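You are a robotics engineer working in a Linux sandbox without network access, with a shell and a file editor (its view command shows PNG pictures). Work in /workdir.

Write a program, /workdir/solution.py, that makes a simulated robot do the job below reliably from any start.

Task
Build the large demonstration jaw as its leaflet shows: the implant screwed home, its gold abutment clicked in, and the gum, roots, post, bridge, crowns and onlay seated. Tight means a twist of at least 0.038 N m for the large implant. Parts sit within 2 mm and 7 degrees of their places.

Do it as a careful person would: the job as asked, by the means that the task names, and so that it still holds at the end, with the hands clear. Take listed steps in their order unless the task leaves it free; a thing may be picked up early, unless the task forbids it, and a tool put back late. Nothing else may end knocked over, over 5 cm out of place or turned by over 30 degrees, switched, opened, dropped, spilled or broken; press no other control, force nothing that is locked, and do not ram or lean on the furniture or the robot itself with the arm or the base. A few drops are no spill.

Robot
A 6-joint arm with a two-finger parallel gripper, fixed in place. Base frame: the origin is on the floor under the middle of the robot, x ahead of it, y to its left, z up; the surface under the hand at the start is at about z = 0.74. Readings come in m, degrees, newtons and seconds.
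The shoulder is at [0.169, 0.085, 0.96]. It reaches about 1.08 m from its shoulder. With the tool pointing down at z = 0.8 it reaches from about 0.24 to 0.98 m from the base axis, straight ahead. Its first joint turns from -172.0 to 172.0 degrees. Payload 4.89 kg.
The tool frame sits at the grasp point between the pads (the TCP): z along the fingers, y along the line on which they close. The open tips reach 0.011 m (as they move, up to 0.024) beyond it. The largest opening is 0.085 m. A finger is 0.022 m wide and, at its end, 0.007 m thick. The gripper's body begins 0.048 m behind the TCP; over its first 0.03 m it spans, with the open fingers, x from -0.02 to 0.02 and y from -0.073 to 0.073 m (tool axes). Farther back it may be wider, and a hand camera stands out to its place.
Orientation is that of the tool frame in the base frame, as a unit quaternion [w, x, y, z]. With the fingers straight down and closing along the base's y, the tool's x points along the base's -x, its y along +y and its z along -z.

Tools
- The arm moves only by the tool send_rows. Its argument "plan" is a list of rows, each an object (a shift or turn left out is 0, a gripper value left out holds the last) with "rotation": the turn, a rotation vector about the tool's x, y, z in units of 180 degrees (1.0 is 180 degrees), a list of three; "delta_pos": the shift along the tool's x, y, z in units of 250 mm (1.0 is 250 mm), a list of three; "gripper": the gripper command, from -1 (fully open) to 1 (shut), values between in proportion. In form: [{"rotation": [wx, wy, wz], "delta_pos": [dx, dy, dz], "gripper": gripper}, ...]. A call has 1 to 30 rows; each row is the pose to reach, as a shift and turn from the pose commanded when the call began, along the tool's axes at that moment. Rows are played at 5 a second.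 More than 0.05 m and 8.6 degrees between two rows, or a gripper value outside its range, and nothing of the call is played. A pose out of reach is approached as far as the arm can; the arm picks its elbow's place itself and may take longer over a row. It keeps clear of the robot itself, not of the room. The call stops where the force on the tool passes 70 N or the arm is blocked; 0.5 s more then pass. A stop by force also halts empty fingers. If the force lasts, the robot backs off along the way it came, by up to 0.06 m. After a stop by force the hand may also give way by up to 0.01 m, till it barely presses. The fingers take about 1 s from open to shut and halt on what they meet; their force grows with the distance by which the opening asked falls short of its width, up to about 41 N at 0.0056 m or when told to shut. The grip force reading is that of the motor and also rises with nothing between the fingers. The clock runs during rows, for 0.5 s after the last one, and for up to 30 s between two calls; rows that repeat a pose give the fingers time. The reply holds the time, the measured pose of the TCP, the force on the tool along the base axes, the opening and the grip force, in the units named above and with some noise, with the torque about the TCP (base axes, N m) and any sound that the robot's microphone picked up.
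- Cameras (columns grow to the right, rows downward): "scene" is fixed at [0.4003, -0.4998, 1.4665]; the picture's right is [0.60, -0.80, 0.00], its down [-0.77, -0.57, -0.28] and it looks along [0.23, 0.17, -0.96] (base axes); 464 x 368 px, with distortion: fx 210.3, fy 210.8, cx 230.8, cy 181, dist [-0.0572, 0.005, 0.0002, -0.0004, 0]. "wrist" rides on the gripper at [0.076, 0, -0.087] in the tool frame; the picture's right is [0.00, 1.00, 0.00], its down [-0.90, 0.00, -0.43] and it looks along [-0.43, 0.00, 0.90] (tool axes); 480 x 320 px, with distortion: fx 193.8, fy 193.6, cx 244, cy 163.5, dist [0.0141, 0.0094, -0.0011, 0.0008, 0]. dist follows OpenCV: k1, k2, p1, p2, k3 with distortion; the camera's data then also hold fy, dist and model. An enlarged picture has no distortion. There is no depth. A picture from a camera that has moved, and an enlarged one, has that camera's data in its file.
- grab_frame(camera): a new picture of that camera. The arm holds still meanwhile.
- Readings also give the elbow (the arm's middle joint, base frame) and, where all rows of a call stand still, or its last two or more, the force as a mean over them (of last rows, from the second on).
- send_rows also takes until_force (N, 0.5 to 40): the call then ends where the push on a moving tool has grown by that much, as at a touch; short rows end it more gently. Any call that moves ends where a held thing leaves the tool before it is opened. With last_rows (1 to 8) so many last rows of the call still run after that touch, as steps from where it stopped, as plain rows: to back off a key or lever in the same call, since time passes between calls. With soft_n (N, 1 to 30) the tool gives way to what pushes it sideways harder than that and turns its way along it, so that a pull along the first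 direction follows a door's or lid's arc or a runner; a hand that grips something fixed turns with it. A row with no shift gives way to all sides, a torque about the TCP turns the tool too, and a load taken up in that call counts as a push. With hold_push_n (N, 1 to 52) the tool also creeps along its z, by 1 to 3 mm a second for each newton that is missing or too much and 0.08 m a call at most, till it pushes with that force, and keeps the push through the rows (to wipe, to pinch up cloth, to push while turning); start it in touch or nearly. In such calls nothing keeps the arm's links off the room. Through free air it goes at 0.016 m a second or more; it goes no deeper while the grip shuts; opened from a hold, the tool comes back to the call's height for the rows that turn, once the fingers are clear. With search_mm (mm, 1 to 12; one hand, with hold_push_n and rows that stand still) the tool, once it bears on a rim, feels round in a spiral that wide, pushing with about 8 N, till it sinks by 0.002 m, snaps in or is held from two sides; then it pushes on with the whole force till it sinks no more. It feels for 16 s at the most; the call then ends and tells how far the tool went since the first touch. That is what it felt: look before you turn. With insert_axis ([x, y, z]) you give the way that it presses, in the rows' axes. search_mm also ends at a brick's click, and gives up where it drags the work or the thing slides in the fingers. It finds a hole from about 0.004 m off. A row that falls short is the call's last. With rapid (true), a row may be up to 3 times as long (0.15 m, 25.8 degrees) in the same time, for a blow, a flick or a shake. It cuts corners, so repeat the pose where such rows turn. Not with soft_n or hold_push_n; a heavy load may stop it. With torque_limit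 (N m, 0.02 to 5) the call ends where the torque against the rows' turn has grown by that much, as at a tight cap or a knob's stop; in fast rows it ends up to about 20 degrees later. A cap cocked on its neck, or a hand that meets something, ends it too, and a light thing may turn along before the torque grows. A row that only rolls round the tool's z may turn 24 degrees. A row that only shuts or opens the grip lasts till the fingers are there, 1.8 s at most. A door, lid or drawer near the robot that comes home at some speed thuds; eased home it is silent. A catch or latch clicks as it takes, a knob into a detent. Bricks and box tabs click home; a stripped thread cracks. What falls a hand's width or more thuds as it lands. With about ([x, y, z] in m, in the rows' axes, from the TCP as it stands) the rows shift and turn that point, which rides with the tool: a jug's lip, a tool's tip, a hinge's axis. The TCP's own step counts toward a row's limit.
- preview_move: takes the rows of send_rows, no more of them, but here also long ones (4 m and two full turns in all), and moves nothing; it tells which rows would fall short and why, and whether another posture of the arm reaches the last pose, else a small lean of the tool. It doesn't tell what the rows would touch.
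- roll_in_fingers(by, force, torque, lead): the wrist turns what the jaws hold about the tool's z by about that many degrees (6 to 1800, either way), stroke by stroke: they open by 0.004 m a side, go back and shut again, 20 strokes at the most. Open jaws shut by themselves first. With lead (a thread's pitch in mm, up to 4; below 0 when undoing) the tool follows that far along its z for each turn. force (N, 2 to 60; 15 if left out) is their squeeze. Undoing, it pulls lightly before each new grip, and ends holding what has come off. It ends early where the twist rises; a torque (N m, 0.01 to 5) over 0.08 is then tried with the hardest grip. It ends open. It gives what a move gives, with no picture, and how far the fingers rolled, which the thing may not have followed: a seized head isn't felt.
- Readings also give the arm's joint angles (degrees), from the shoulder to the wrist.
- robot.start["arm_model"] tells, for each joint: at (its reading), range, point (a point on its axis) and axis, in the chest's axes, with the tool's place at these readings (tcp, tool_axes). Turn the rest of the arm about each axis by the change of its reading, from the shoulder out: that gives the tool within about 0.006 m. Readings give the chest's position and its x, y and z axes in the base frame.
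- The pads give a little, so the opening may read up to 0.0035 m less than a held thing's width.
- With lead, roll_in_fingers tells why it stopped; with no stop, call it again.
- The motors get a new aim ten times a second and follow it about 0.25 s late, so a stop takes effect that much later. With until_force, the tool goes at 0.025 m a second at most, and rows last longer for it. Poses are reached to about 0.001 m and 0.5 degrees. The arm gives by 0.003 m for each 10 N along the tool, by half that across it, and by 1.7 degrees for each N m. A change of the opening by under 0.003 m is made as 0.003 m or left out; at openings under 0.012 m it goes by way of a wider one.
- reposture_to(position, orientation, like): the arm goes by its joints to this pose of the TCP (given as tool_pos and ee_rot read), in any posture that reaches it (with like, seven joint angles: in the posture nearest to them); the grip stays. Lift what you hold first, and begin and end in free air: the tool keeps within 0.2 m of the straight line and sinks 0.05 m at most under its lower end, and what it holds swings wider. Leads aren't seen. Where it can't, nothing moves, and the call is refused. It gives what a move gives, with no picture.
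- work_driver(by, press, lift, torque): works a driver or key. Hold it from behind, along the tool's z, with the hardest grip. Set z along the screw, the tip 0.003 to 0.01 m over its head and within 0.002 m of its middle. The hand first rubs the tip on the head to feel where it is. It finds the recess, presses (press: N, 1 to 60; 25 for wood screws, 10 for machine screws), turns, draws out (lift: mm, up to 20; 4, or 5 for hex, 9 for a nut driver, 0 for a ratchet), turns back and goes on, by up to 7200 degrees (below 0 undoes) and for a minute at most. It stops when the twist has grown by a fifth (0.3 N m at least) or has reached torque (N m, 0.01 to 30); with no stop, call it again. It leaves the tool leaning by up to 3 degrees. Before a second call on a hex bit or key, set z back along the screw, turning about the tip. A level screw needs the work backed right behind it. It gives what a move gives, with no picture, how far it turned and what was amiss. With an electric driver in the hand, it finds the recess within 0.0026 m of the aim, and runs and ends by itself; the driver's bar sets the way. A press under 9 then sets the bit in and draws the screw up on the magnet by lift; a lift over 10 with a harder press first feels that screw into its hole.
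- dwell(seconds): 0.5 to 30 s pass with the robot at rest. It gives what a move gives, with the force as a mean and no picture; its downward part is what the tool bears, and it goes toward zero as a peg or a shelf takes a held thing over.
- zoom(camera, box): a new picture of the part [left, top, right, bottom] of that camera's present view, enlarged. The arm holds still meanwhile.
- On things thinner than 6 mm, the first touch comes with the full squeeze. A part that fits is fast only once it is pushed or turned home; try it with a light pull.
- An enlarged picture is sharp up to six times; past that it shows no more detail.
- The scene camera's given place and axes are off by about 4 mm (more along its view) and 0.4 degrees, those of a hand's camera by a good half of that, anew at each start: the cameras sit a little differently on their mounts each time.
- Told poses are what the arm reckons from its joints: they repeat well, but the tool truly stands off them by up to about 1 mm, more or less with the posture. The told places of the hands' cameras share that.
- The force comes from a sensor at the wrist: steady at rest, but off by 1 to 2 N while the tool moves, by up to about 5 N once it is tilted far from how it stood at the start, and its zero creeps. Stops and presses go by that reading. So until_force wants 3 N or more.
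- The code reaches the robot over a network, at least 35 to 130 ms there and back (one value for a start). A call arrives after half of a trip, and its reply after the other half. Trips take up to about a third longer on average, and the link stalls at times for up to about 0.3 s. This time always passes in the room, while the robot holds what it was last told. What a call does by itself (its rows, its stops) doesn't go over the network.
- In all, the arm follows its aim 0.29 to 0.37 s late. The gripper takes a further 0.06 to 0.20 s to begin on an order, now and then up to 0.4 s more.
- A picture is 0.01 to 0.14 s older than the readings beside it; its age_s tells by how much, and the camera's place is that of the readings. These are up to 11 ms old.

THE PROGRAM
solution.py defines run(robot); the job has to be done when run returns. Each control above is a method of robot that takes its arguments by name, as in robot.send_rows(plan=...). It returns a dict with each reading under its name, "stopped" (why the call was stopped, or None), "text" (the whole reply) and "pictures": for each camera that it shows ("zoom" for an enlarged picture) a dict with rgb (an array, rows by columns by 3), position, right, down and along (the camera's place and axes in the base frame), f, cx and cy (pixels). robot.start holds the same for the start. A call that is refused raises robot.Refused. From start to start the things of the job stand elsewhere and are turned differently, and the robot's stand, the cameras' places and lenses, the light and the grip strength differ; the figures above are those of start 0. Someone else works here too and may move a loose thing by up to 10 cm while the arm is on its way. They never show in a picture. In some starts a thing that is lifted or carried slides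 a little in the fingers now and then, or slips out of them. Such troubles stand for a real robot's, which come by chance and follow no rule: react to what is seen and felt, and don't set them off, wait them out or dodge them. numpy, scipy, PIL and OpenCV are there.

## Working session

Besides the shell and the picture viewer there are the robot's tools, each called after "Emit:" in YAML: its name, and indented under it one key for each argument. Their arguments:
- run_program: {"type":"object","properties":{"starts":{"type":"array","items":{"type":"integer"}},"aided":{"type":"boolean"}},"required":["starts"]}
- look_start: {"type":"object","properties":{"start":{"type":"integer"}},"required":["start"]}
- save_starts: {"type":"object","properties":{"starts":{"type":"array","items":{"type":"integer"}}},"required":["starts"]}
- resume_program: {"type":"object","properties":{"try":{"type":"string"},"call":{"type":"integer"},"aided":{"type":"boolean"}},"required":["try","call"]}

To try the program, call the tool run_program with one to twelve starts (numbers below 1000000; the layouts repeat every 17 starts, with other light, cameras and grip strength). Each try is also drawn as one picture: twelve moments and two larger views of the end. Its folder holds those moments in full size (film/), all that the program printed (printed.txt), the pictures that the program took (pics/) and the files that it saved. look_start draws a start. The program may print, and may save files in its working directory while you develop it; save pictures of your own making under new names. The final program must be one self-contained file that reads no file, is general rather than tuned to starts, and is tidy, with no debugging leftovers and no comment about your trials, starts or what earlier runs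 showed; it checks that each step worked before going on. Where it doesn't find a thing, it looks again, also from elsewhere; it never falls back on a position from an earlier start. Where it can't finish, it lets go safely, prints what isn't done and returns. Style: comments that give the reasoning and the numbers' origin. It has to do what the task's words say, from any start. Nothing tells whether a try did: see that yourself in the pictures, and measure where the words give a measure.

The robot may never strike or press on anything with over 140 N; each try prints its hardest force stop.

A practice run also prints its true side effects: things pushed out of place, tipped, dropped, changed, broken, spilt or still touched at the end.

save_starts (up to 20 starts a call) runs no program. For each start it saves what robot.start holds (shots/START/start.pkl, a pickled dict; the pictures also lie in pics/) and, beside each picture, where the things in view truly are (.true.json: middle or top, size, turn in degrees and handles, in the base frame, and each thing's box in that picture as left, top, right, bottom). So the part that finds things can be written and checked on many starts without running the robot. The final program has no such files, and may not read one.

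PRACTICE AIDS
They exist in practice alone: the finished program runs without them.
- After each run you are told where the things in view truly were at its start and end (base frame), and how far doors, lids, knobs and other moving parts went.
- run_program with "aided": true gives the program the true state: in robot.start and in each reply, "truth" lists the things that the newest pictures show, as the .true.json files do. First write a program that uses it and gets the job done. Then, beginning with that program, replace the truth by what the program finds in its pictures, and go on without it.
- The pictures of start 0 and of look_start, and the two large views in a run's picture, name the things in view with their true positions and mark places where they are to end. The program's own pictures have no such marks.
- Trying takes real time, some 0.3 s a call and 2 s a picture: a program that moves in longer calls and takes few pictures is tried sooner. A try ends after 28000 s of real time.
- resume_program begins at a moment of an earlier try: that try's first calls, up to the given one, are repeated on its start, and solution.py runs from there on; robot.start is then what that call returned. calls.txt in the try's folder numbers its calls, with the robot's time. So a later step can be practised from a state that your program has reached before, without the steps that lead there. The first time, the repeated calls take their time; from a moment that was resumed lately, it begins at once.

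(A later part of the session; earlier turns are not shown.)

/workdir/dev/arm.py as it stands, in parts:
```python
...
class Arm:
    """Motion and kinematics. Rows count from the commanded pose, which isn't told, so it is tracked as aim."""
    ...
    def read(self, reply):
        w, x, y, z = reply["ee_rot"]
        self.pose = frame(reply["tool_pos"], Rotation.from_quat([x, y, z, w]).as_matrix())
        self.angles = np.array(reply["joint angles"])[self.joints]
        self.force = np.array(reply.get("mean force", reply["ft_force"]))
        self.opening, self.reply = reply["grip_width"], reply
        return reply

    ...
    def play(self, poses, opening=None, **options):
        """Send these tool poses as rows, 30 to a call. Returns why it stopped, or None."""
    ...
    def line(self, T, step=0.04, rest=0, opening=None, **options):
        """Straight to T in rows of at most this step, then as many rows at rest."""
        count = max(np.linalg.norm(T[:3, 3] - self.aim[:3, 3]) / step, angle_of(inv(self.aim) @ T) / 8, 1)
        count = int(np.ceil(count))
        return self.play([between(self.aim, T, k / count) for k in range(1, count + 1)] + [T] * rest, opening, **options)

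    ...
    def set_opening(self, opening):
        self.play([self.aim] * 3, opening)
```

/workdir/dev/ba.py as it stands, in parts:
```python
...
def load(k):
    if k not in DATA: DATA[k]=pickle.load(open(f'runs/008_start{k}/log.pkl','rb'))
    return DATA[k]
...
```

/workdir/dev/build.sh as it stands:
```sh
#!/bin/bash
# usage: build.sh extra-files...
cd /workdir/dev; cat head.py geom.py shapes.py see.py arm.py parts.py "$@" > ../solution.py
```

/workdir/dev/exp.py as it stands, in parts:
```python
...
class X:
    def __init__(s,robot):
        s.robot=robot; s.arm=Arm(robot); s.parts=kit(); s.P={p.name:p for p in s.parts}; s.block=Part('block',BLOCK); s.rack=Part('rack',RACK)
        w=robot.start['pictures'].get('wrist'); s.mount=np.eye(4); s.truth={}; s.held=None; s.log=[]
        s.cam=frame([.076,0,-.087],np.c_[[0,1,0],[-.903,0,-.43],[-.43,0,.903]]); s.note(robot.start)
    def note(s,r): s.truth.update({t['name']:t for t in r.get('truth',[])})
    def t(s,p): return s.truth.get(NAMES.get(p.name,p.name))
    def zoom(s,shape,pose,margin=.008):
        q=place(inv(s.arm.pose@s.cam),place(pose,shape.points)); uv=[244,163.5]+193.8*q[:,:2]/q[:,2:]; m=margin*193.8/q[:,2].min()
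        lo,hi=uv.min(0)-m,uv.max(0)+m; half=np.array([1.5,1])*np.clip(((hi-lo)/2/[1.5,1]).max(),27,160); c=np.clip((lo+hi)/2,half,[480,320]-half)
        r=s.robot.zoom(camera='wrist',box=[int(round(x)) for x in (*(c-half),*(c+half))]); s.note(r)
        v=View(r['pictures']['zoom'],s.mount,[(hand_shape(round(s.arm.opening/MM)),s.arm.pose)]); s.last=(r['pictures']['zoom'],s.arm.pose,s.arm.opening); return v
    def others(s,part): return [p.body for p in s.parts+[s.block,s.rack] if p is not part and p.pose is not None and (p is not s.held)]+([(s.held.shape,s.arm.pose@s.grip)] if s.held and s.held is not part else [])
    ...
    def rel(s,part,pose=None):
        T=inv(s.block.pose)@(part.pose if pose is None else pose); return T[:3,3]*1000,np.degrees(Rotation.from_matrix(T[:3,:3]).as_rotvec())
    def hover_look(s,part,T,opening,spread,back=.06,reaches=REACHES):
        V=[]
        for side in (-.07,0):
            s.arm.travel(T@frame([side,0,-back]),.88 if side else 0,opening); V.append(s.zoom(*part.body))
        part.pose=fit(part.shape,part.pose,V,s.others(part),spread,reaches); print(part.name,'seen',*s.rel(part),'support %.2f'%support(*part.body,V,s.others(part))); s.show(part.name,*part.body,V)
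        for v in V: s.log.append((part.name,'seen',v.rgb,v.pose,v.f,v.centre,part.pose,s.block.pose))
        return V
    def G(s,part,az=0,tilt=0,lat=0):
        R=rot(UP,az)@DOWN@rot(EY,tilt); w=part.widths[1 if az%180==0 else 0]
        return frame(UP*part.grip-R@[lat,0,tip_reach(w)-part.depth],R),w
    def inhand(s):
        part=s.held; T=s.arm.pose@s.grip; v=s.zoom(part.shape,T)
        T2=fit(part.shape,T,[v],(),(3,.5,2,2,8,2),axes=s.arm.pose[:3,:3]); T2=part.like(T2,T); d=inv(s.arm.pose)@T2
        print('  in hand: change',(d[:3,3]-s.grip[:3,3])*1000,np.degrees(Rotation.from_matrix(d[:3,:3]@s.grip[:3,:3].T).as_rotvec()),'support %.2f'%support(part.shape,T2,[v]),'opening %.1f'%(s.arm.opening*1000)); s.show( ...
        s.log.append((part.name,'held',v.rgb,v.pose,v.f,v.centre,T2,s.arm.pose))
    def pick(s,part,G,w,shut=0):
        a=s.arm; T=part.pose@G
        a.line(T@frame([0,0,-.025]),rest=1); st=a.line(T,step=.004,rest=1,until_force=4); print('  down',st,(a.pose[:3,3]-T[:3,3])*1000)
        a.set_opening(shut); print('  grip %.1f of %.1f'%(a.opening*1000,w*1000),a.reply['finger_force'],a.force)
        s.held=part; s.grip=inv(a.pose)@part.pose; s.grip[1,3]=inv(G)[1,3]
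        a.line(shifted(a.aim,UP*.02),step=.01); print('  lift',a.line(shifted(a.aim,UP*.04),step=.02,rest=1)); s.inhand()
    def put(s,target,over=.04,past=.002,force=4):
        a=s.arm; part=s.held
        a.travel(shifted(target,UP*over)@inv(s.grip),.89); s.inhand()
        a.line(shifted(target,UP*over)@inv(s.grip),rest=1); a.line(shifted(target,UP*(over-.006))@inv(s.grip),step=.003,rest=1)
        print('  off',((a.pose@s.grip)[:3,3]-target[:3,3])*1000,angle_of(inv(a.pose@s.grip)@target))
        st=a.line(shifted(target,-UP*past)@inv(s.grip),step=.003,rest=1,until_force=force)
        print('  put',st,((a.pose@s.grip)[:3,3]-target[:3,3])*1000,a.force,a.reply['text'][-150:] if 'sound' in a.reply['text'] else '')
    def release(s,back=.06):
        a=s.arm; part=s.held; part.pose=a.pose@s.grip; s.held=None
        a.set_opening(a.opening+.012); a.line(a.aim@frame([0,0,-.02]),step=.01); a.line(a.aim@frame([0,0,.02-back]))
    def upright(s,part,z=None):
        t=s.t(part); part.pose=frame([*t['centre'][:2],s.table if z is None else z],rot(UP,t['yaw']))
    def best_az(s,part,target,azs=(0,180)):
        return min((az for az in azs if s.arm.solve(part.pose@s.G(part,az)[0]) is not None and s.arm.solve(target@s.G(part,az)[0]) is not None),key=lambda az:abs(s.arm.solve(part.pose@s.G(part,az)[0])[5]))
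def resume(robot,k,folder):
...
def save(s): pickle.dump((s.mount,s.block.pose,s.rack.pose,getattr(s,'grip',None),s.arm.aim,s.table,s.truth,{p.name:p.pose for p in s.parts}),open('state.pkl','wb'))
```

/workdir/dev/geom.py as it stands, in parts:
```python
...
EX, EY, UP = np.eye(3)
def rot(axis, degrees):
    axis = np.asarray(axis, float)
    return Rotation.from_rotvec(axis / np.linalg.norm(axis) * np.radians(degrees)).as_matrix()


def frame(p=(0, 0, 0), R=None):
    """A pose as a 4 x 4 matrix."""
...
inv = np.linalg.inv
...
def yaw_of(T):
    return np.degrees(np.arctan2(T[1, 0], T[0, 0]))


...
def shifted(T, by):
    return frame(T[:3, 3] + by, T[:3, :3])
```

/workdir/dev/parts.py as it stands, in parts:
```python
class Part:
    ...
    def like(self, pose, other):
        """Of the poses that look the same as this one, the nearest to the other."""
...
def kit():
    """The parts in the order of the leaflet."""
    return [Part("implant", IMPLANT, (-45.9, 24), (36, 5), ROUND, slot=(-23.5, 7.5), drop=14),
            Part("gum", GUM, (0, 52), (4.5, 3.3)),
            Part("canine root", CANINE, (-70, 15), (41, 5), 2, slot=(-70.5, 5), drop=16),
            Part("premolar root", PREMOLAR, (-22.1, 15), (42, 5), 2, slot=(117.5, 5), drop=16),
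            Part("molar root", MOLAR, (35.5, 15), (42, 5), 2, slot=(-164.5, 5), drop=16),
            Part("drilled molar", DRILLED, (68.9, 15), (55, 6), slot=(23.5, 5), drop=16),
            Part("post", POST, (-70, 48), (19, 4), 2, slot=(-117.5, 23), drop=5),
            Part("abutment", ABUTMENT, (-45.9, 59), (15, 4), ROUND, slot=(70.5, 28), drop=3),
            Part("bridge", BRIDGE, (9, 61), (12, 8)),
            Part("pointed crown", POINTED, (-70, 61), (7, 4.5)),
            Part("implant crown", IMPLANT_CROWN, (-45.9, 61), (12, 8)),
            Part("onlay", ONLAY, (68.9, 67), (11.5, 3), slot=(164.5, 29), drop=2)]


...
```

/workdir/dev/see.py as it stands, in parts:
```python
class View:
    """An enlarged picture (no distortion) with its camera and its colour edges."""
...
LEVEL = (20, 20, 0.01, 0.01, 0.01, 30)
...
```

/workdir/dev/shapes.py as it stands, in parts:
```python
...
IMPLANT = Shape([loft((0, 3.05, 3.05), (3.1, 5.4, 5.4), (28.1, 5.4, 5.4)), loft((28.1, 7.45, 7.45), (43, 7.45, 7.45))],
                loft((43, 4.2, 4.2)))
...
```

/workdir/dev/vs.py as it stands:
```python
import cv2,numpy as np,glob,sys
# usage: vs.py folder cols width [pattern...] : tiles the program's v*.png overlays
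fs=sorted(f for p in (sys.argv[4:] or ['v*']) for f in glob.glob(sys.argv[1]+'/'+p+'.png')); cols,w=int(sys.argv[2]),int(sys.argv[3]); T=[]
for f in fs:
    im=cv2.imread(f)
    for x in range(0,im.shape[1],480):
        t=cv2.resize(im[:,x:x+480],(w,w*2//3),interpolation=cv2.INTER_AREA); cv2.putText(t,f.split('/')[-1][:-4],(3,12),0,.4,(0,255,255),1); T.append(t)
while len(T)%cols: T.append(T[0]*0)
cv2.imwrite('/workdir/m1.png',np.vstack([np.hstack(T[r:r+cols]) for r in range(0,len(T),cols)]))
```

Emit:
resume_program:
  try: "013_start1"
  call: 49
  aided: true

```text
start 1: the program ran to its end; ended at 165 s after 4 calls; force stops 0; side effects: none; picture: runs/014_start1/film.png
truly, at the start (base frame, m): demonstration jaw block middle [0.622, -0.376, 0.769], turned -86.0 degrees; gum strip middle [0.728, -0.429, 0.745], turned -91.0 degrees; hollow canine root middle [0.498, -0.189, 0.763], turned 23.0 degrees; premolar root middle [0.457, -0.476, 0.769], turned -151.0 degrees; molar root middle [0.46, -0.275, 0.769], turned 153.0 degrees; drilled molar middle [0.748, -0.19, 0.769], turned 82.0 degrees; core post middle [0.52, -0.308, 0.776], turned -90.0 degrees; molar onlay middle [0.519, -0.59, 0.779], turned -90.0 degrees; large bridge middle [0.578, -0.156, 0.753], turned -67.0 degrees; large pointed crown middle [0.457, -0.393, 0.756], turned -59.0 degrees; large implant crown middle [0.635, -0.59, 0.753], turned 47.0 degrees; large implant middle [0.76, -0.276, 0.747], turned 92.0 degrees; implant abutment middle [0.52, -0.496, 0.779], turned -90.0 degrees; root rack middle [0.52, -0.425, 0.758], turned -90.0 degrees; address label middle [0.722, -0.095, 0.815], turned -90.0 degrees; label feeder middle [0.756, -0.095, 0.777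], turned -90.0 degrees
truly, at the end (base frame, m): demonstration jaw block middle [0.622, -0.375, 0.769], turned -85.0 degrees; gum strip middle [0.728, -0.426, 0.745], turned -92.0 degrees; premolar root middle [0.457, -0.476, 0.769], turned -151.0 degrees; drilled molar middle [0.748, -0.19, 0.769], turned 82.0 degrees; core post middle [0.52, -0.308, 0.776], turned -90.0 degrees; molar onlay middle [0.52, -0.59, 0.779], turned -90.0 degrees; large bridge middle [0.578, -0.156, 0.753], turned -67.0 degrees; large pointed crown middle [0.457, -0.393, 0.756], turned -59.0 degrees; large implant crown middle [0.635, -0.59, 0.753], turned 47.0 degrees; large implant middle [0.618, -0.329, 0.786], turned -163.0 degrees; implant abutment middle [0.52, -0.496, 0.779], turned -90.0 degrees; root rack middle [0.52, -0.425, 0.758], turned -90.0 degrees; label feeder middle [0.756, -0.095, 0.777], turned -90.0 degrees; demonstration jaw leaflet middle [0.98, -0.401, 0.873], turned -81.0 degrees
truly, parts that move: blue mailer right inner wall turns from 90 (shut) to 0 (open) degrees: 0 at the start, 0 to 0 on the way, 0 at the end
start keys ['stopped', 'text', 'time_s', 'tool_pos', 'ee_rot', 'ft_force', 'moment', 'grip_width', 'finger_force', 'joint angles', 'elbow', 'chest position', 'chest axes', '4.49 times; it has an f, cx and cy of its own', 'truth', 'pictures', 'arm_model']
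0 ['time_s: 128.1', 'tool_pos: [0.6182, -0.3294, 0.8228]', 'ee_rot: [-0.004, 0.68, 0.733, -0.002]', 'ft_force: [0.1, 0.5, -0.1]', 'mean force: [0.29, 0.49, -0.25]', 'moment: [-0.08, 0.01, 0.0]', 'grip_width: 0.0228', 'finger_force: 0.1', 'fingers rolled: 720.0', 'strokes: 6'] None ['stopped', 'text', 'time_s', 'tool_pos', 'ee_rot', 'ft_force', 'mean force', 'moment', 'grip_width', 'finger_force', 'joint angles', 'elbow', 'chest position', 'chest axes', 'fingers rolled', 'strokes', 'truth', 'pictures']
{'name': 'large implant', 'centre': [0.618, -0.329, 0.788], 'size': [0.015, 0.015, 0.043], 'yaw': -174.0, 'tilt': 0, 'foot_top_z': [0.766, 0.809]}
1 ['time_s: 165.2', 'tool_pos: [0.618, -0.3295, 0.8215]', 'ee_rot: [-0.003, 0.24, 0.971, -0.003]', 'ft_force: [0.4, -0.3, 0.0]', 'mean force: [0.32, -0.02, -0.11]', 'moment: [0.03, 0.05, 0.0]', 'grip_width: 0.0228', 'finger_force: 0.0', 'fingers rolled: 343.0', 'strokes: 5', 'stopped: the twist at the wrist rose to the torque asked for'] the twist at the wrist rose to the torque asked for ['stopped', 'text', 'time_s', 'tool_pos', 'ee_rot', 'ft_force', 'mean force', 'moment', 'grip_width', 'finger_force', 'joint angles', 'elbow', 'chest position', 'chest axes', 'fingers rolled', 'strokes', 'truth', 'pictures']
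{'name': 'large implant', 'centre': [0.618, -0.329, 0.786], 'size': [0.015, 0.015, 0.043], 'yaw': -163.0, 'tilt': 0, 'foot_top_z': [0.764, 0.807]}
```

```bash
cd /workdir; cat runs/014_start1/calls.txt | tail -4; cat > dev/e1.py <<'E'
def run(robot):
    s=resume(robot,1,'014_start1'); a=s.arm; p=s.P['implant']; T=s.block.pose@frame([-.0459,0,.024])
    def st(tag):
        s.zoom(IMPLANT,T); print(tag,'yaw',s.t(p)['yaw'],s.t(p)['foot_top_z'],'tool',round(yaw_of(a.pose),2),'block',s.t(s.block)['yaw'],a.reply['moment'],[l for l in a.reply['text'].split('\n') if l.startswith(('stop','sound','fingers','heard','micro'))])
    a.set_opening(0); st('grip')
    for k in range(8):
        a.play([a.aim@frame(R=rot(UP,2))]*2); r=a.read(robot.dwell(seconds=.5)); st(k)
        if abs(r['moment'][2])>.09: break
    a.set_opening(.023)
    for tq in (.06,.08,.12,.2,.3):
        r=a.read(robot.roll_in_fingers(by=90,lead=2,torque=tq)); a.aim=a.pose; st(tq)
    print(r['text'])
E
dev/build.sh exp.py e1.py
```

```text
50 128.1 s roll_in_fingers
51 128.2 s zoom
52 165.2 s roll_in_fingers
53 165.3 s zoom
```

Emit:
resume_program:
  try: "014_start1"
  call: 53
  aided: true

```text
start 1: the program ran to its end; ended at 251 s after 37 calls; force stops 0; side effects: none; picture: runs/015_start1/film.png
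truly, at the start (base frame, m): demonstration jaw block middle [0.622, -0.376, 0.769], turned -86.0 degrees; gum strip middle [0.728, -0.429, 0.745], turned -91.0 degrees; hollow canine root middle [0.498, -0.189, 0.763], turned 23.0 degrees; premolar root middle [0.457, -0.476, 0.769], turned -151.0 degrees; molar root middle [0.46, -0.275, 0.769], turned 153.0 degrees; drilled molar middle [0.748, -0.19, 0.769], turned 82.0 degrees; core post middle [0.52, -0.308, 0.776], turned -90.0 degrees; molar onlay middle [0.519, -0.59, 0.779], turned -90.0 degrees; large bridge middle [0.578, -0.156, 0.753], turned -67.0 degrees; large pointed crown middle [0.457, -0.393, 0.756], turned -59.0 degrees; large implant crown middle [0.635, -0.59, 0.753], turned 47.0 degrees; large implant middle [0.76, -0.276, 0.747], turned 92.0 degrees; implant abutment middle [0.52, -0.496, 0.779], turned -90.0 degrees; root rack middle [0.52, -0.425, 0.758], turned -90.0 degrees; address label middle [0.722, -0.095, 0.815], turned -90.0 degrees; label feeder middle [0.756, -0.095, 0.777], turned -90.0 degrees
truly, at the end (base frame, m): demonstration jaw block middle [0.622, -0.375, 0.769], turned -85.0 degrees; gum strip middle [0.728, -0.426, 0.745], turned -92.0 degrees; premolar root middle [0.457, -0.476, 0.769], turned -151.0 degrees; molar root middle [0.46, -0.275, 0.769], turned 153.0 degrees; drilled molar middle [0.748, -0.19, 0.769], turned 82.0 degrees; core post middle [0.52, -0.308, 0.776], turned -90.0 degrees; molar onlay middle [0.52, -0.59, 0.779], turned -90.0 degrees; large bridge middle [0.578, -0.156, 0.753], turned -67.0 degrees; large pointed crown middle [0.457, -0.393, 0.756], turned -59.0 degrees; large implant crown middle [0.635, -0.59, 0.753], turned 47.0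 degrees; large implant middle [0.618, -0.329, 0.786], turned -174.0 degrees; implant abutment middle [0.52, -0.496, 0.779], turned -90.0 degrees; root rack middle [0.52, -0.425, 0.758], turned -90.0 degrees; label feeder middle [0.756, -0.095, 0.777], turned -90.0 degrees; blue mailer right inner wall middle [0.58, -0.037, 0.741], turned to 0.0 degrees (shut 90.0, open 0.0); demonstration jaw leaflet middle [0.98, -0.401, 0.873], turned -81.0 degrees
truly, parts that move: blue mailer right inner wall turns from 90 (shut) to 0 (open) degrees: 0 at the start, 0 to 0 on the way, 0 at the end
start keys ['stopped', 'text', 'time_s', 'tool_pos', 'ee_rot', 'ft_force', 'moment', 'grip_width', 'finger_force', 'joint angles', 'elbow', 'chest position', 'chest axes', '4.44 times; it has an f, cx and cy of its own', 'truth', 'pictures', 'arm_model']
grip yaw -163.0 [0.764, 0.807] tool 152.23 block -85.0 [-0.01, 0.07, 0.0] []
0 yaw -164.0 [0.764, 0.807] tool 150.34 block -85.0 [-0.02, 0.08, 0.01] []
1 yaw -166.0 [0.764, 0.807] tool 148.2 block -85.0 [-0.08, 0.11, -0.02] []
2 yaw -167.0 [0.764, 0.807] tool 146.53 block -85.0 [0.06, 0.05, -0.06] []
3 yaw -169.0 [0.764, 0.807] tool 144.25 block -85.0 [-0.02, 0.03, 0.03] []
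4 yaw -171.0 [0.764, 0.807] tool 142.19 block -85.0 [0.06, -0.02, 0.02] []
5 yaw -172.0 [0.764, 0.807] tool 140.38 block -85.0 [0.05, 0.04, 0.02] []
6 yaw -174.0 [0.764, 0.807] tool 138.16 block -85.0 [0.01, 0.02, 0.04] []
7 yaw -174.0 [0.764, 0.807] tool 136.42 block -85.0 [0.0, 0.03, 0.12] []
0.06 yaw -169.0 [0.764, 0.807] tool 134.82 block -85.0 [-0.05, 0.12, 0.01] ['fingers rolled: 1.0', 'stopped: the twist at the wrist rose to the torque asked for']
0.08 yaw -171.0 [0.764, 0.807] tool 124.82 block -85.0 [-0.01, 0.02, 0.0] ['fingers rolled: 1.0', 'stopped: the twist at the wrist rose to the torque asked for']
0.12 yaw -169.0 [0.764, 0.807] tool 114.59 block -85.0 [0.03, 0.04, 0.02] ['fingers rolled: 6.0', 'stopped: the twist at the wrist rose to the torque asked for']
0.2 yaw -174.0 [0.764, 0.807] tool 24.82 block -85.0 [-0.05, -0.04, 0.0] ['fingers rolled: 90.0']
0.3 yaw -174.0 [0.764, 0.807] tool -5.04 block -85.0 [-0.02, -0.01, 0.0] ['fingers rolled: 90.0']
time_s: 250.8
tool_pos: [0.6187, -0.3297, 0.8217]
ee_rot: [-0.002, 0.999, -0.044, -0.003]
ft_force: [-0.1, 0.1, -0.4]
mean force: [0.15, 0.03, -0.31]
moment: [-0.02, -0.01, 0.0]
grip_width: 0.0236
finger_force: 0.1
joint angles: [-42.5, 33.5, 0.0, 96.2, 129.3, 90.0, 142.5]
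elbow: [0.2379, -0.1531, 1.3149]
chest position: [0.0, 0.0001, 0.9601]
chest axes: [[1.0, 0.0, 0.0], [0.0, 1.0, 0.0], [0.0, 0.0, 1.0]]
fingers rolled: 90.0
strokes: 2
```

```bash
cd /workdir; cat > dev/e1.py <<'E'
STD=('time_s','tool_pos','ee_rot','ft_force','mean force','moment','grip_width','finger_force','joint','elbow','chest')
def extra(r): return [l for l in r['text'].split('\n') if not l.startswith(STD)]
def run(robot):
    s=resume(robot,1,'014_start1'); a=s.arm; p=s.P['implant']; T=s.block.pose@frame([-.0459,0,.024])
    def st(tag,n=25):
        e=extra(a.reply); m=np.array([a.read(robot.dwell(seconds=.5))['moment'][2] for _ in range(n)])
        s.zoom(IMPLANT,T); print(tag,'yaw',s.t(p)['yaw'],'tool',round(yaw_of(a.pose),2),'Mz %.3f sd %.3f'%(m.mean(),m.std()),e)
    st('open'); a.set_opening(0); st('grip')
    for k in range(8):
        a.play([a.aim@frame(R=rot(UP,2))]*2); st(k)
    a.set_opening(.023); st('open'); a.set_opening(0); st('grip')
    for k in range(3):
        a.play([a.aim@frame(R=rot(UP,-3))]*2); st(-k)
    print(a.play([a.aim@frame(R=rot(UP,k)) for k in range(1,25)],torque_limit=.08)); st('limit')
    a.set_opening(.023); st('open')
E
dev/build.sh exp.py e1.py
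```

```text
(no output)
```

Emit:
resume_program:
  try: "014_start1"
  call: 53
  aided: true

```text
start 1: the program ran to its end; ended at 660 s after 458 calls; force stops 0; side effects: none; picture: runs/016_start1/film.png
truly, at the start (base frame, m): demonstration jaw block middle [0.622, -0.376, 0.769], turned -86.0 degrees; gum strip middle [0.728, -0.429, 0.745], turned -91.0 degrees; hollow canine root middle [0.498, -0.189, 0.763], turned 23.0 degrees; premolar root middle [0.457, -0.476, 0.769], turned -151.0 degrees; molar root middle [0.46, -0.275, 0.769], turned 153.0 degrees; drilled molar middle [0.748, -0.19, 0.769], turned 82.0 degrees; core post middle [0.52, -0.308, 0.776], turned -90.0 degrees; molar onlay middle [0.519, -0.59, 0.779], turned -90.0 degrees; large bridge middle [0.578, -0.156, 0.753], turned -67.0 degrees; large pointed crown middle [0.457, -0.393, 0.756], turned -59.0 degrees; large implant crown middle [0.635, -0.59, 0.753], turned 47.0 degrees; large implant middle [0.76, -0.276, 0.747], turned 92.0 degrees; implant abutment middle [0.52, -0.496, 0.779], turned -90.0 degrees; root rack middle [0.52, -0.425, 0.758], turned -90.0 degrees; address label middle [0.722, -0.095, 0.815], turned -90.0 degrees; label feeder middle [0.756, -0.095, 0.777], turned -90.0 degrees
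truly, at the end (base frame, m): demonstration jaw block middle [0.622, -0.375, 0.769], turned -85.0 degrees; gum strip middle [0.728, -0.426, 0.745], turned -92.0 degrees; premolar root middle [0.457, -0.476, 0.769], turned -151.0 degrees; drilled molar middle [0.748, -0.19, 0.769], turned 82.0 degrees; core post middle [0.52, -0.308, 0.776], turned -90.0 degrees; molar onlay middle [0.52, -0.59, 0.779], turned -90.0 degrees; large bridge middle [0.578, -0.156, 0.753], turned -67.0 degrees; large pointed crown middle [0.457, -0.393, 0.756], turned -59.0 degrees; large implant crown middle [0.635, -0.59, 0.753], turned 47.0 degrees; large implant middle [0.618, -0.329, 0.786], turned -173.0 degrees; implant abutment middle [0.52, -0.496, 0.779], turned -90.0 degrees; root rack middle [0.52, -0.425, 0.758], turned -90.0 degrees; label feeder middle [0.756, -0.095, 0.777], turned -90.0 degrees; demonstration jaw leaflet middle [0.98, -0.401, 0.873], turned -81.0 degrees
start keys ['stopped', 'text', 'time_s', 'tool_pos', 'ee_rot', 'ft_force', 'moment', 'grip_width', 'finger_force', 'joint angles', 'elbow', 'chest position', 'chest axes', '4.44 times; it has an f, cx and cy of its own', 'truth', 'pictures', 'arm_model']
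open yaw -163.0 tool 152.23 Mz 0.006 sd 0.005 ['4.44 times; it has an f, cx and cy of its own']
grip yaw -163.0 tool 152.23 Mz -0.009 sd 0.021 []
0 yaw -164.0 tool 150.45 Mz -0.002 sd 0.026 []
1 yaw -165.0 tool 148.53 Mz -0.009 sd 0.003 []
2 yaw -167.0 tool 146.28 Mz -0.002 sd 0.004 []
3 yaw -169.0 tool 144.36 Mz -0.007 sd 0.005 []
4 yaw -171.0 tool 142.3 Mz -0.009 sd 0.006 []
5 yaw -172.0 tool 140.27 Mz -0.004 sd 0.005 []
6 yaw -174.0 tool 138.31 Mz 0.018 sd 0.006 []
7 yaw -174.0 tool 136.31 Mz 0.042 sd 0.015 []
open yaw -174.0 tool 136.31 Mz -0.001 sd 0.003 []
grip yaw -174.0 tool 136.42 Mz 0.009 sd 0.020 []
0 yaw -171.0 tool 139.14 Mz 0.024 sd 0.013 []
-1 yaw -169.0 tool 142.08 Mz 0.012 sd 0.005 []
-2 yaw -166.0 tool 145.3 Mz -0.012 sd 0.010 []
stopped in row 12: the torque grew by the amount asked; the commanded pose is now the measured one
limit yaw -173.0 tool 135.84 Mz 0.002 sd 0.005 ['stopped in row 12: the torque grew by the amount asked; the commanded pose is now the measured one']
open yaw -173.0 tool 135.84 Mz -0.001 sd 0.004 []
```

```bash
cd /workdir
sed -i 's/(3,.5,2,2,8,2),axes/(3,.3,2,.5,8,.7),axes/' dev/exp.py
cat > dev/e1.py <<'E'
STD=('time_s','tool_pos','ee_rot','ft_force','mean force','moment','grip_width','finger_force','joint','elbow','chest','stopped')
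def extra(r): return [l for l in r['text'].split('\n') if not l.startswith(STD)]
def run(robot):
    s=resume(robot,1,'014_start1'); a=s.arm; p=s.P['implant']; p.pose=s.block.pose@p.seat
    a.line(shifted(a.aim,UP*.06))
    s.hover_look(p,p.pose@s.G(p,0)[0],.04,(3,3,3,5,5,.01))
    for name in ('gum','canine root','premolar root','molar root','drilled molar'):
        p=s.P[name]; s.upright(p); target=s.block.pose@p.seat
        az=s.best_az(p,target); G,w=s.G(p,az)
        s.hover_look(p,p.pose@G,w+.016,LEVEL); s.pick(p,G,w)
        if name=='gum': s.put(target,over=.025,past=.002)
        else: s.put(shifted(target,UP*.012),over=.045,past=0)
        print('  ',extra(a.reply)); s.release(); p.pose=target
        s.hover_look(p,p.pose@G,w+.012,(3,3,5,3,3,5)); print('  ',s.t(p))
    save(s)
E
dev/build.sh exp.py e1.py
```

```text
(no output)
```

Emit:
resume_program:
  try: "014_start1"
  call: 53
  aided: true

```text
start 1: the program ran to its end; ended at 333 s after 117 calls; force stops 0; side effects: none; picture: runs/017_start1/film.png
truly, at the start (base frame, m): demonstration jaw block middle [0.622, -0.376, 0.769], turned -86.0 degrees; gum strip middle [0.728, -0.429, 0.745], turned -91.0 degrees; hollow canine root middle [0.498, -0.189, 0.763], turned 23.0 degrees; premolar root middle [0.457, -0.476, 0.769], turned -151.0 degrees; molar root middle [0.46, -0.275, 0.769], turned 153.0 degrees; drilled molar middle [0.748, -0.19, 0.769], turned 82.0 degrees; core post middle [0.52, -0.308, 0.776], turned -90.0 degrees; molar onlay middle [0.519, -0.59, 0.779], turned -90.0 degrees; large bridge middle [0.578, -0.156, 0.753], turned -67.0 degrees; large pointed crown middle [0.457, -0.393, 0.756], turned -59.0 degrees; large implant crown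 middle [0.635, -0.59, 0.753], turned 47.0 degrees; large implant middle [0.76, -0.276, 0.747], turned 92.0 degrees; implant abutment middle [0.52, -0.496, 0.779], turned -90.0 degrees; root rack middle [0.52, -0.425, 0.758], turned -90.0 degrees; address label middle [0.722, -0.095, 0.815], turned -90.0 degrees; label feeder middle [0.756, -0.095, 0.777], turned -90.0 degrees
truly, at the end (base frame, m): demonstration jaw block middle [0.622, -0.375, 0.769], turned -86.0 degrees; gum strip middle [0.622, -0.375, 0.797], turned -86.0 degrees; hollow canine root middle [0.616, -0.306, 0.784], turned -86.0 degrees; premolar root middle [0.62, -0.353, 0.79], turned -86.0 degrees; molar root middle [0.624, -0.411, 0.79], turned -85.0 degrees; drilled molar middle [0.626, -0.443, 0.79], turned -85.0 degrees; molar onlay middle [0.52, -0.59, 0.779], turned -90.0 degrees; large bridge middle [0.578, -0.156, 0.753], turned -67.0 degrees; large pointed crown middle [0.457, -0.393, 0.756], turned -59.0 degrees; large implant crown middle [0.635, -0.59, 0.753], turned 47.0 degrees; large implant middle [0.618, -0.329, 0.786], turned -163.0 degrees; implant abutment middle [0.52, -0.496, 0.779], turned -90.0 degrees; root rack middle [0.52, -0.425, 0.758], turned -90.0 degrees; demonstration jaw leaflet middle [0.98, -0.401, 0.873], turned -81.0 degrees; address label middle [0.722, -0.095, 0.815], turned -90.0 degrees; label feeder middle [0.756, -0.095, 0.777], turned -90.0 degrees
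truly, parts that move: blue mailer back wall turns from 90 (shut) to 0 (open) degrees: -0 at the start, -0 to -0 on the way, -0 at the end; blue mailer tuck flap turns from 90 (shut) to 0 (open) degrees: -0 at the start, -0 to -0 on the way, -0 at the end; blue mailer left outer wall turns from 90 (shut) to 0 (open) degrees: -0 at the start, -0 to -0 on the way, -0 at the end
 grip 19.2 of 19.7 38.0 [0.05 0.22 0.02]
  lift None
  in hand: change [-0.01 -0.2   0.68] [-0.63  0.3  -0.  ] support 0.71 opening 19.2
  in hand: change [-1.39  0.83 -0.84] [-0.29 -0.1   0.04] support 0.73 opening 19.2
  off [ 0.19 -0.28 38.76] 0.17946295845327678
  put None [-0.61  0.02  0.06] [ 0.5 -0.1 -0.1] 
   []
canine root seen [-69.83   0.22  20.75] [ 0.76 -0.05 -0.15] support 0.86
   {'name': 'hollow canine root', 'centre': [0.616, -0.306, 0.784], 'size': [0.014, 0.019, 0.046], 'yaw': -86.0, 'tilt': 0, 'foot_top_z': [0.761, 0.807]}
premolar root seen [  87.57 -172.36   -0.  ] [  0.    -0.   -65.53] support 0.77
  down None [-0.03  0.5  -0.18]
  grip 21.3 of 21.7 37.9 [ 0.17 -0.11  0.12]
  lift None
  in hand: change [-0.42  0.3   0.94] [ 0.75  0.22 -0.04] support 0.83 opening 21.3
  in hand: change [-0.39 -0.65 -0.18] [-0.06 -0.05  0.05] support 0.70 opening 21.3
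  off [ 0.03  0.07 39.25] 0.2868405252745185
  put None [ 0.13 -0.03  0.15] [ 0.3  0.3 -0.3] 
   []
premolar root seen [-22.16   0.34  20.84] [ 0.04 -0.22  0.09] support 0.71
   {'name': 'premolar root', 'centre': [0.62, -0.353, 0.79], 'size': [0.017, 0.021, 0.059], 'yaw': -86.0, 'tilt': 0, 'foot_top_z': [0.761, 0.82]}
molar root seen [-112.48 -152.83    0.  ] [  -0.      0.   -121.88] support 0.65
  down None [-0.47  0.25  0.16]
  grip 25.6 of 26.2 37.9 [0.3 0.2 0.4]
  lift None
  in hand: change [-1.4  -0.67  0.76] [-0.12  0.24  0.06] support 0.62 opening 25.6
  in hand: change [ 2.36  0.53 -0.62] [-0.08 -0.07 -0.  ] support 0.67 opening 25.6
  off [ 0.1  -0.59 38.86] 0.048028435046091444
  put None [ 0.1   0.11 -0.14] [0.1 0.  0. ] 
   []
molar root seen [34.78 -0.41 20.81] [0.01 0.59 0.12] support 0.60
   {'name': 'molar root', 'centre': [0.624, -0.411, 0.79], 'size': [0.024, 0.026, 0.059], 'yaw': -85.0, 'tilt': 0, 'foot_top_z': [0.761, 0.82]}
drilled molar seen [-175.86  139.65    0.  ] [  0.    -0.   168.65] support 0.71
  down None [ 0.07 -0.26 -0.46]
  grip 31.5 of 33.4 37.8 [ 0.23 -0.36  0.1 ]
  lift None
  in hand: change [0.19 0.08 0.27] [ 0.07 -0.01  0.08] support 0.65 opening 31.5
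  in hand: change [ 2.27 -0.39 -0.22] [0.01 0.32 0.01] support 0.64 opening 31.5
  off [ 0.47 -0.57 39.84] 0.15782461350567858
  put None [ 0.16 -0.07  0.24] [-0.6  0.9 -0.2] 
   []
drilled molar seen [65.57 -1.24 17.14] [-0.65  2.55  0.95] support 0.49
   {'name': 'drilled molar', 'centre': [0.626, -0.443, 0.79], 'size': [0.03, 0.032, 0.059], 'yaw': -85.0, 'tilt': 0, 'foot_top_z': [0.761, 0.82]}
```

```bash
cd /workdir; head -22 runs/017_start1/printed.txt; python3 dev/vs.py runs/017_start1 6 300
```

```text
start keys ['stopped', 'text', 'time_s', 'tool_pos', 'ee_rot', 'ft_force', 'moment', 'grip_width', 'finger_force', 'joint angles', 'elbow', 'chest position', 'chest axes', '4.44 times; it has an f, cx and cy of its own', 'truth', 'pictures', 'arm_model']
implant seen [-46.43  -0.02  23.85] [0.42 0.21 0.  ] support 0.83
gum seen [ 58.09 102.17   0.  ] [ 0.    0.   -6.18] support 0.70
  down None [-0.14 -0.11 -0.19]
  grip 46.0 of 45.2 37.8 [ 0.73  0.21 -0.15]
  lift None
  in hand: change [0.2  0.04 0.26] [-0.01  0.06 -0.06] support 0.72 opening 46.0
  in hand: change [ 0.   -0.06  0.1 ] [-0.    0.13 -0.03] support 0.74 opening 46.0
  off [ 0.22  0.69 19.04] 0.13799198857945066
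  put stopped in row 9: the force on the tool changed by as much as was asked; the commanded pose now lies on the row's line, as far along as the tool got [ 0.02  0.29 -0.36] [-0.8  0.3  1.8] 
   []
gum seen [-0.15 -0.09 52.67] [-0.16  0.44  0.  ] support 0.65
   {'name': 'gum strip', 'centre': [0.622, -0.375, 0.797], 'size': [0.198, 0.046, 0.009], 'yaw': -86.0, 'tilt': 0, 'foot_top_z': [0.792, 0.801]}
canine root seen [-195.63 -108.75   -0.  ] [  0.     0.   109.08] support 0.80
  down None [-0.25 -0.38  0.54]
  grip 19.2 of 19.7 38.0 [0.05 0.22 0.02]
  lift None
  in hand: change [-0.01 -0.2   0.68] [-0.63  0.3  -0.  ] support 0.71 opening 19.2
  in hand: change [-1.39  0.83 -0.84] [-0.29 -0.1   0.04] support 0.73 opening 19.2
  off [ 0.19 -0.28 38.76] 0.17946295845327678
  put None [-0.61  0.02  0.06] [ 0.5 -0.1 -0.1] 
   []
```

View /workdir/m1.png

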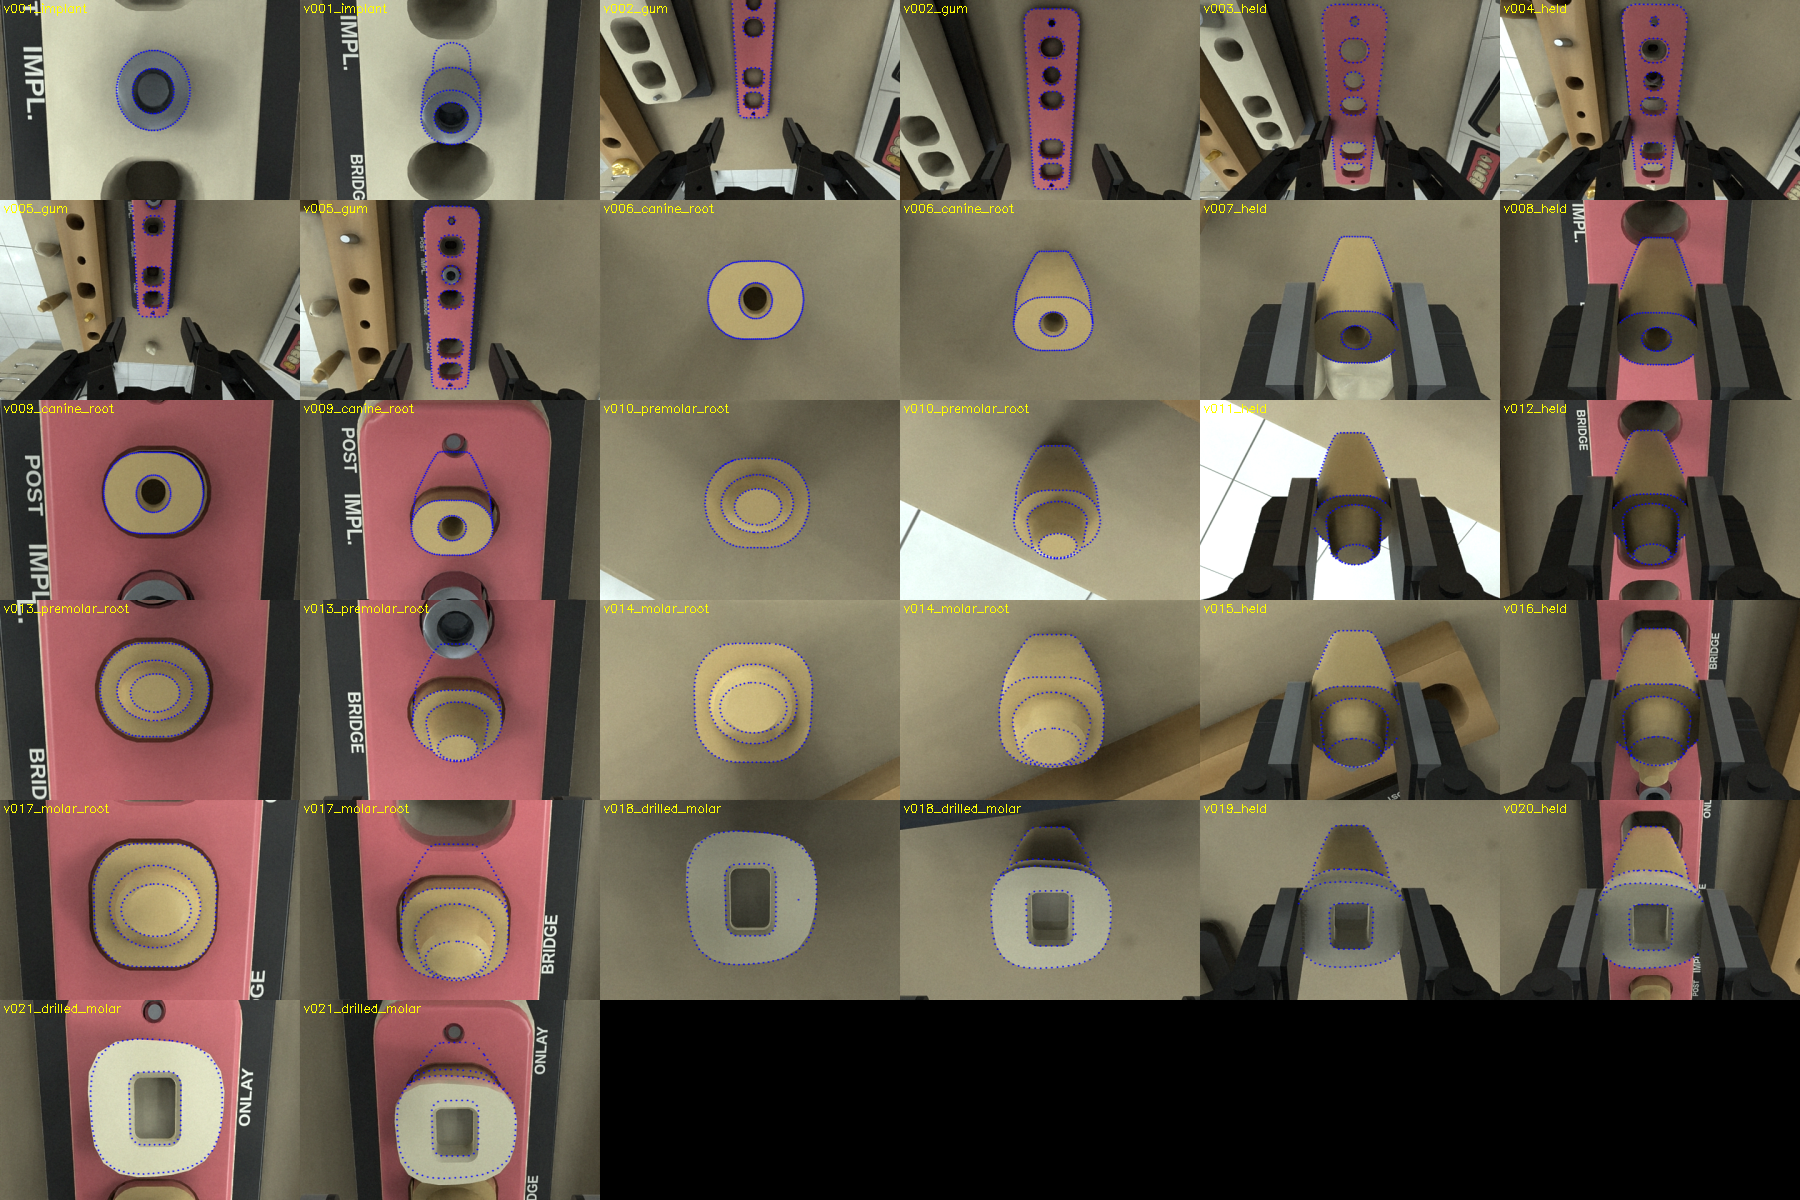

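```bash
cd /workdir; tail -1 runs/017_start1/calls.txt; python3 - <<'E'
import re,pickle,numpy as np
s=open('dev/parts.py').read()
s=s.replace("(-70, 15)","(-70, 21)").replace("(-22.1, 15)","(-22.1, 21)").replace("(35.5, 15)","(35.5, 21)").replace("(68.9, 15)","(68.9, 21)").replace("(-70, 48)","(-70, 54)").replace("(9, 61)","(9.2, 67)").replace("(-70, 61)","(-70, 67)").replace("(-45.9, 61)","(-45.9, 67)").replace("(68.9, 67)","(68.9, 73)").replace("(-23.5, 7.5)","(-23.5, 7.9)")
open('dev/parts.py','w').write(s)
s=open('dev/exp.py').read()
s=s.replace("s.note(robot.start)\n","s.note(robot.start)\n        st=pickle.load(open('/workdir/shots/1/start.pkl','rb')) if w is None else robot.start\n        class R: start=st\n        s.cam=inv(Arm(R).pose)@View(st['pictures']['wrist']).told\n",1)
s=s.replace("        v=View(r['pictures']['zoom'],s.mount,","        new=View(r['pictures']['zoom']).told@inv(s.cam); print('      settle',(new[:3,3]-s.arm.pose[:3,3])*1000) if np.linalg.norm(new[:3,3]-s.arm.pose[:3,3])>.0004 else 0; s.arm.pose=new\n        v=View(r['pictures']['zoom'],s.mount,",1)
s=s.replace("T=s.arm.pose@s.grip; v=s.zoom(part.shape,T)","v=s.zoom(part.shape,s.arm.pose@s.grip); T=s.arm.pose@s.grip")
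open('dev/exp.py','w').write(s)
st=pickle.load(open('shots/1/start.pkl','rb')); print({k:v for k,v in st['pictures']['wrist'].items() if k!='rgb'},st['tool_pos'],st['ee_rot'])
L=pickle.load(open('data/survey1.pkl','rb')); print({k:v for k,v in L['views'][3][0].items() if k!='rgb'})
E
cat > dev/e1.py <<'E'
STD=('time_s','tool_pos','ee_rot','ft_force','mean force','moment','grip_width','finger_force','joint','elbow','chest','stopped')
def extra(r): return [l for l in r['text'].split('\n') if not l.startswith(STD)]
def run(robot):
    s=resume(robot,1,'017_start1'); a=s.arm
    p=s.P['drilled molar']; p.pose=s.block.pose@p.seat; s.hover_look(p,p.pose@s.G(p,0)[0],.05,(3,3,3,3,3,5))
    for name in ('post','abutment','bridge','pointed crown','implant crown','onlay'):
        p=s.P[name]; s.upright(p); target=s.block.pose@p.seat
        if p.slot is not None: p.pose=s.rack.pose@p.slot
        az=s.best_az(p,target); G,w=s.G(p,az)
        s.hover_look(p,p.pose@G,w+.014,(3,3,2,2,2,5) if p.slot is not None else LEVEL)
        if p.slot is not None: p.pose=p.like(p.pose,s.rack.pose); print('  in rack',(inv(s.rack.pose)@p.pose)[:3,3]*1000)
        s.pick(p,G,w)
        s.put(target,over=.025,past=.004); print('  ',extra(a.reply))
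        if name=='abutment':
            for F in (8,12,16,22,30):
                st=a.line(shifted(a.aim,-UP*.012),step=.001,until_force=F); print('  push',F,bool(st),*s.rel(p,a.pose@s.grip),a.force,extra(a.reply))
                if extra(a.reply): break
            a.line(shifted(a.aim,UP*a.force[2]*.0003),rest=1); print(a.force); s.inhand()
        s.release(); p.pose=target
        s.hover_look(p,p.pose@G,w+.012,(3,3,3,3,3,5)); print('  ',s.t(p))
    save(s)
E
dev/build.sh exp.py e1.py
```

```text
170 333.2 s zoom
{'position': array([ 0.4663, -0.2786,  1.1859]), 'right': array([ 0.0011,  1.    , -0.0015]), 'down': array([ 9.027e-01, -5.000e-04,  4.304e-01]), 'along': array([ 0.4304, -0.0017, -0.9027]), 'f': 193.8, 'cx': 244.0, 'cy': 163.5, 'fy': 193.6, 'dist': array([ 0.0141,  0.0094, -0.0011,  0.0008,  0.    ]), 'model': 'radial', 'age_s': 0.041} [0.5415, -0.2777, 1.0988] [0.0, 0.0, 1.0, 0.0]
{'position': array([ 0.4028, -0.3921,  1.0397]), 'right': array([-7.010e-02,  9.975e-01, -4.000e-04]), 'down': array([0.9006, 0.0635, 0.4299]), 'along': array([ 0.4289,  0.0298, -0.9028]), 'f': 409.5, 'cx': 17.5, 'cy': 299.7, 'age_s': 0.018}
```

Emit:
resume_program:
  try: "017_start1"
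  call: 170
  aided: true

```text
start 1: the program ran to its end; ended at 521 s after 142 calls; force stops 0; side effects: none; picture: runs/018_start1/film.png
truly, at the start (base frame, m): demonstration jaw block middle [0.622, -0.376, 0.769], turned -86.0 degrees; gum strip middle [0.728, -0.429, 0.745], turned -91.0 degrees; hollow canine root middle [0.498, -0.189, 0.763], turned 23.0 degrees; premolar root middle [0.457, -0.476, 0.769], turned -151.0 degrees; molar root middle [0.46, -0.275, 0.769], turned 153.0 degrees; drilled molar middle [0.748, -0.19, 0.769], turned 82.0 degrees; core post middle [0.52, -0.308, 0.776], turned -90.0 degrees; molar onlay middle [0.519, -0.59, 0.779], turned -90.0 degrees; large bridge middle [0.578, -0.156, 0.753], turned -67.0 degrees; large pointed crown middle [0.457, -0.393, 0.756], turned -59.0 degrees; large implant crown middle [0.635, -0.59, 0.753], turned 47.0 degrees; large implant middle [0.76, -0.276, 0.747], turned 92.0 degrees; implant abutment middle [0.52, -0.496, 0.779], turned -90.0 degrees; root rack middle [0.52, -0.425, 0.758], turned -90.0 degrees; address label middle [0.722, -0.095, 0.815], turned -90.0 degrees; label feeder middle [0.756, -0.095, 0.777], turned -90.0 degrees
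truly, at the end (base frame, m): demonstration jaw block middle [0.622, -0.375, 0.769], turned -86.0 degrees; gum strip middle [0.623, -0.376, 0.797], turned -86.0 degrees; drilled molar middle [0.627, -0.444, 0.79], turned -86.0 degrees; molar onlay middle [0.627, -0.444, 0.823], turned -85.0 degrees; large bridge middle [0.623, -0.385, 0.82], turned -86.0 degrees; large implant crown middle [0.619, -0.329, 0.821], turned -101.0 degrees; root rack middle [0.52, -0.425, 0.758], turned -90.0 degrees; demonstration jaw leaflet middle [0.98, -0.401, 0.873], turned -81.0 degrees; address label middle [0.722, -0.095, 0.815], turned -90.0 degrees; label feeder middle [0.756, -0.095, 0.777], turned -90.0 degrees
truly, parts that move: blue mailer back wall turns from 90 (shut) to 0 (open) degrees: -0 at the start, -0 to -0 on the way, -0 at the end; blue mailer tuck flap turns from 90 (shut) to 0 (open) degrees: -0 at the start, -0 to -0 on the way, -0 at the end; blue mailer left outer wall turns from 90 (shut) to 0 (open) degrees: -0 at the start, -0 to -0 on the way, -0 at the end
  in hand: change [-0.79 -0.57  0.63] [0.03 0.58 0.3 ] support 0.60 opening 24.9
  off [ 0.13  0.12 18.94] 0.21278037795205795
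  put None [ 0.18  0.01 -2.47] [-0.3  0.9  4.6] 
   []
      settle [ 1.1  -0.27 -0.01]
      settle [ 1.16 -0.48 -0.01]
pointed crown seen [-70.45   0.2   67.71] [-0.48 -2.16  1.27] support 0.72
   {'name': 'large pointed crown', 'centre': [0.618, -0.304, 0.822], 'size': [0.022, 0.025, 0.031], 'yaw': -85.0, 'tilt': 2, 'foot_top_z': [0.807, 0.838]}
      settle [ 1.39 -1.31 -0.09]
      settle [ 1.18 -1.71 -0.38]
implant crown seen [215.26  -3.43   0.  ] [ -0.    -0.   133.15] support 0.86
  down None [ 0.03 -0.31  0.55]
  grip 26.8 of 27.6 37.8 [-0.22  0.09  0.28]
  lift None
      settle [ 1.41 -1.35 -0.01]
  in hand: change [-0.42 -0.7   0.92] [-0.03  0.39 -0.19] support 0.65 opening 26.8
      settle [-0.88 -1.85 -0.43]
  in hand: change [ 0.27 -0.1  -0.31] [-0.01 -0.43 -0.13] support 0.80 opening 26.8
  off [-0.18 -0.31 18.79] 0.29298495202852753
  put stopped in row 4: the force on the tool changed by as much as was asked; the commanded pose now lies on the row's line, as far along as the tool got [ 0.22 -0.41 13.39] [0.3 0.2 1.3] 
   []
      settle [-0.88 -1.81 -0.28]
      settle [-1.12 -1.78 -0.36]
implant crown seen [-46.37   0.35  67.6 ] [ -0.46  -1.2  -14.69] support 0.90
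   {'name': 'large implant crown', 'centre': [0.619, -0.329, 0.821], 'size': [0.022, 0.027, 0.026], 'yaw': -101.0, 'tilt': 0, 'foot_top_z': [0.808, 0.834]}
      settle [ 0.84 -0.79 -0.22]
      settle [ 1.19 -0.54  0.03]
onlay seen [ 206.39 -118.76   28.27] [ 0.19 -1.95 -2.77] support 0.72
  in rack [165.32  -0.61  28.27]
  down None [-0.33 -0.17  0.09]
  grip 31.2 of 32.3 38.1 [ 0.03  0.12 -0.31]
  lift None
      settle [ 1.45 -0.32 -0.31]
  in hand: change [-0.94 -0.4   0.48] [-0.14 -5.26  0.43] support 0.70 opening 31.2
      settle [ 1.33 -0.45 -0.06]
  in hand: change [-0.14 -0.11  0.48] [-0.13  0.29  0.34] support 0.66 opening 30.8
  off [-0.04 -0.12 18.54] 0.05855735790931396
  put stopped in row 9: the force on the tool changed by as much as was asked; the commanded pose now lies on the row's line, as far along as the tool got [ 0.16 -0.83 -0.36] [-0.3 -0.2  0.6] 
   []
      settle [ 1.17 -0.37 -0.41]
      settle [ 1.22 -0.41  0.03]
onlay seen [69.62  0.46 72.98] [ 1.01 -2.74  2.54] support 0.79
   {'name': 'molar onlay', 'centre': [0.627, -0.444, 0.823], 'size': [0.031, 0.033, 0.02], 'yaw': -85.0, 'tilt': 0, 'foot_top_z': [0.813, 0.833]}
```

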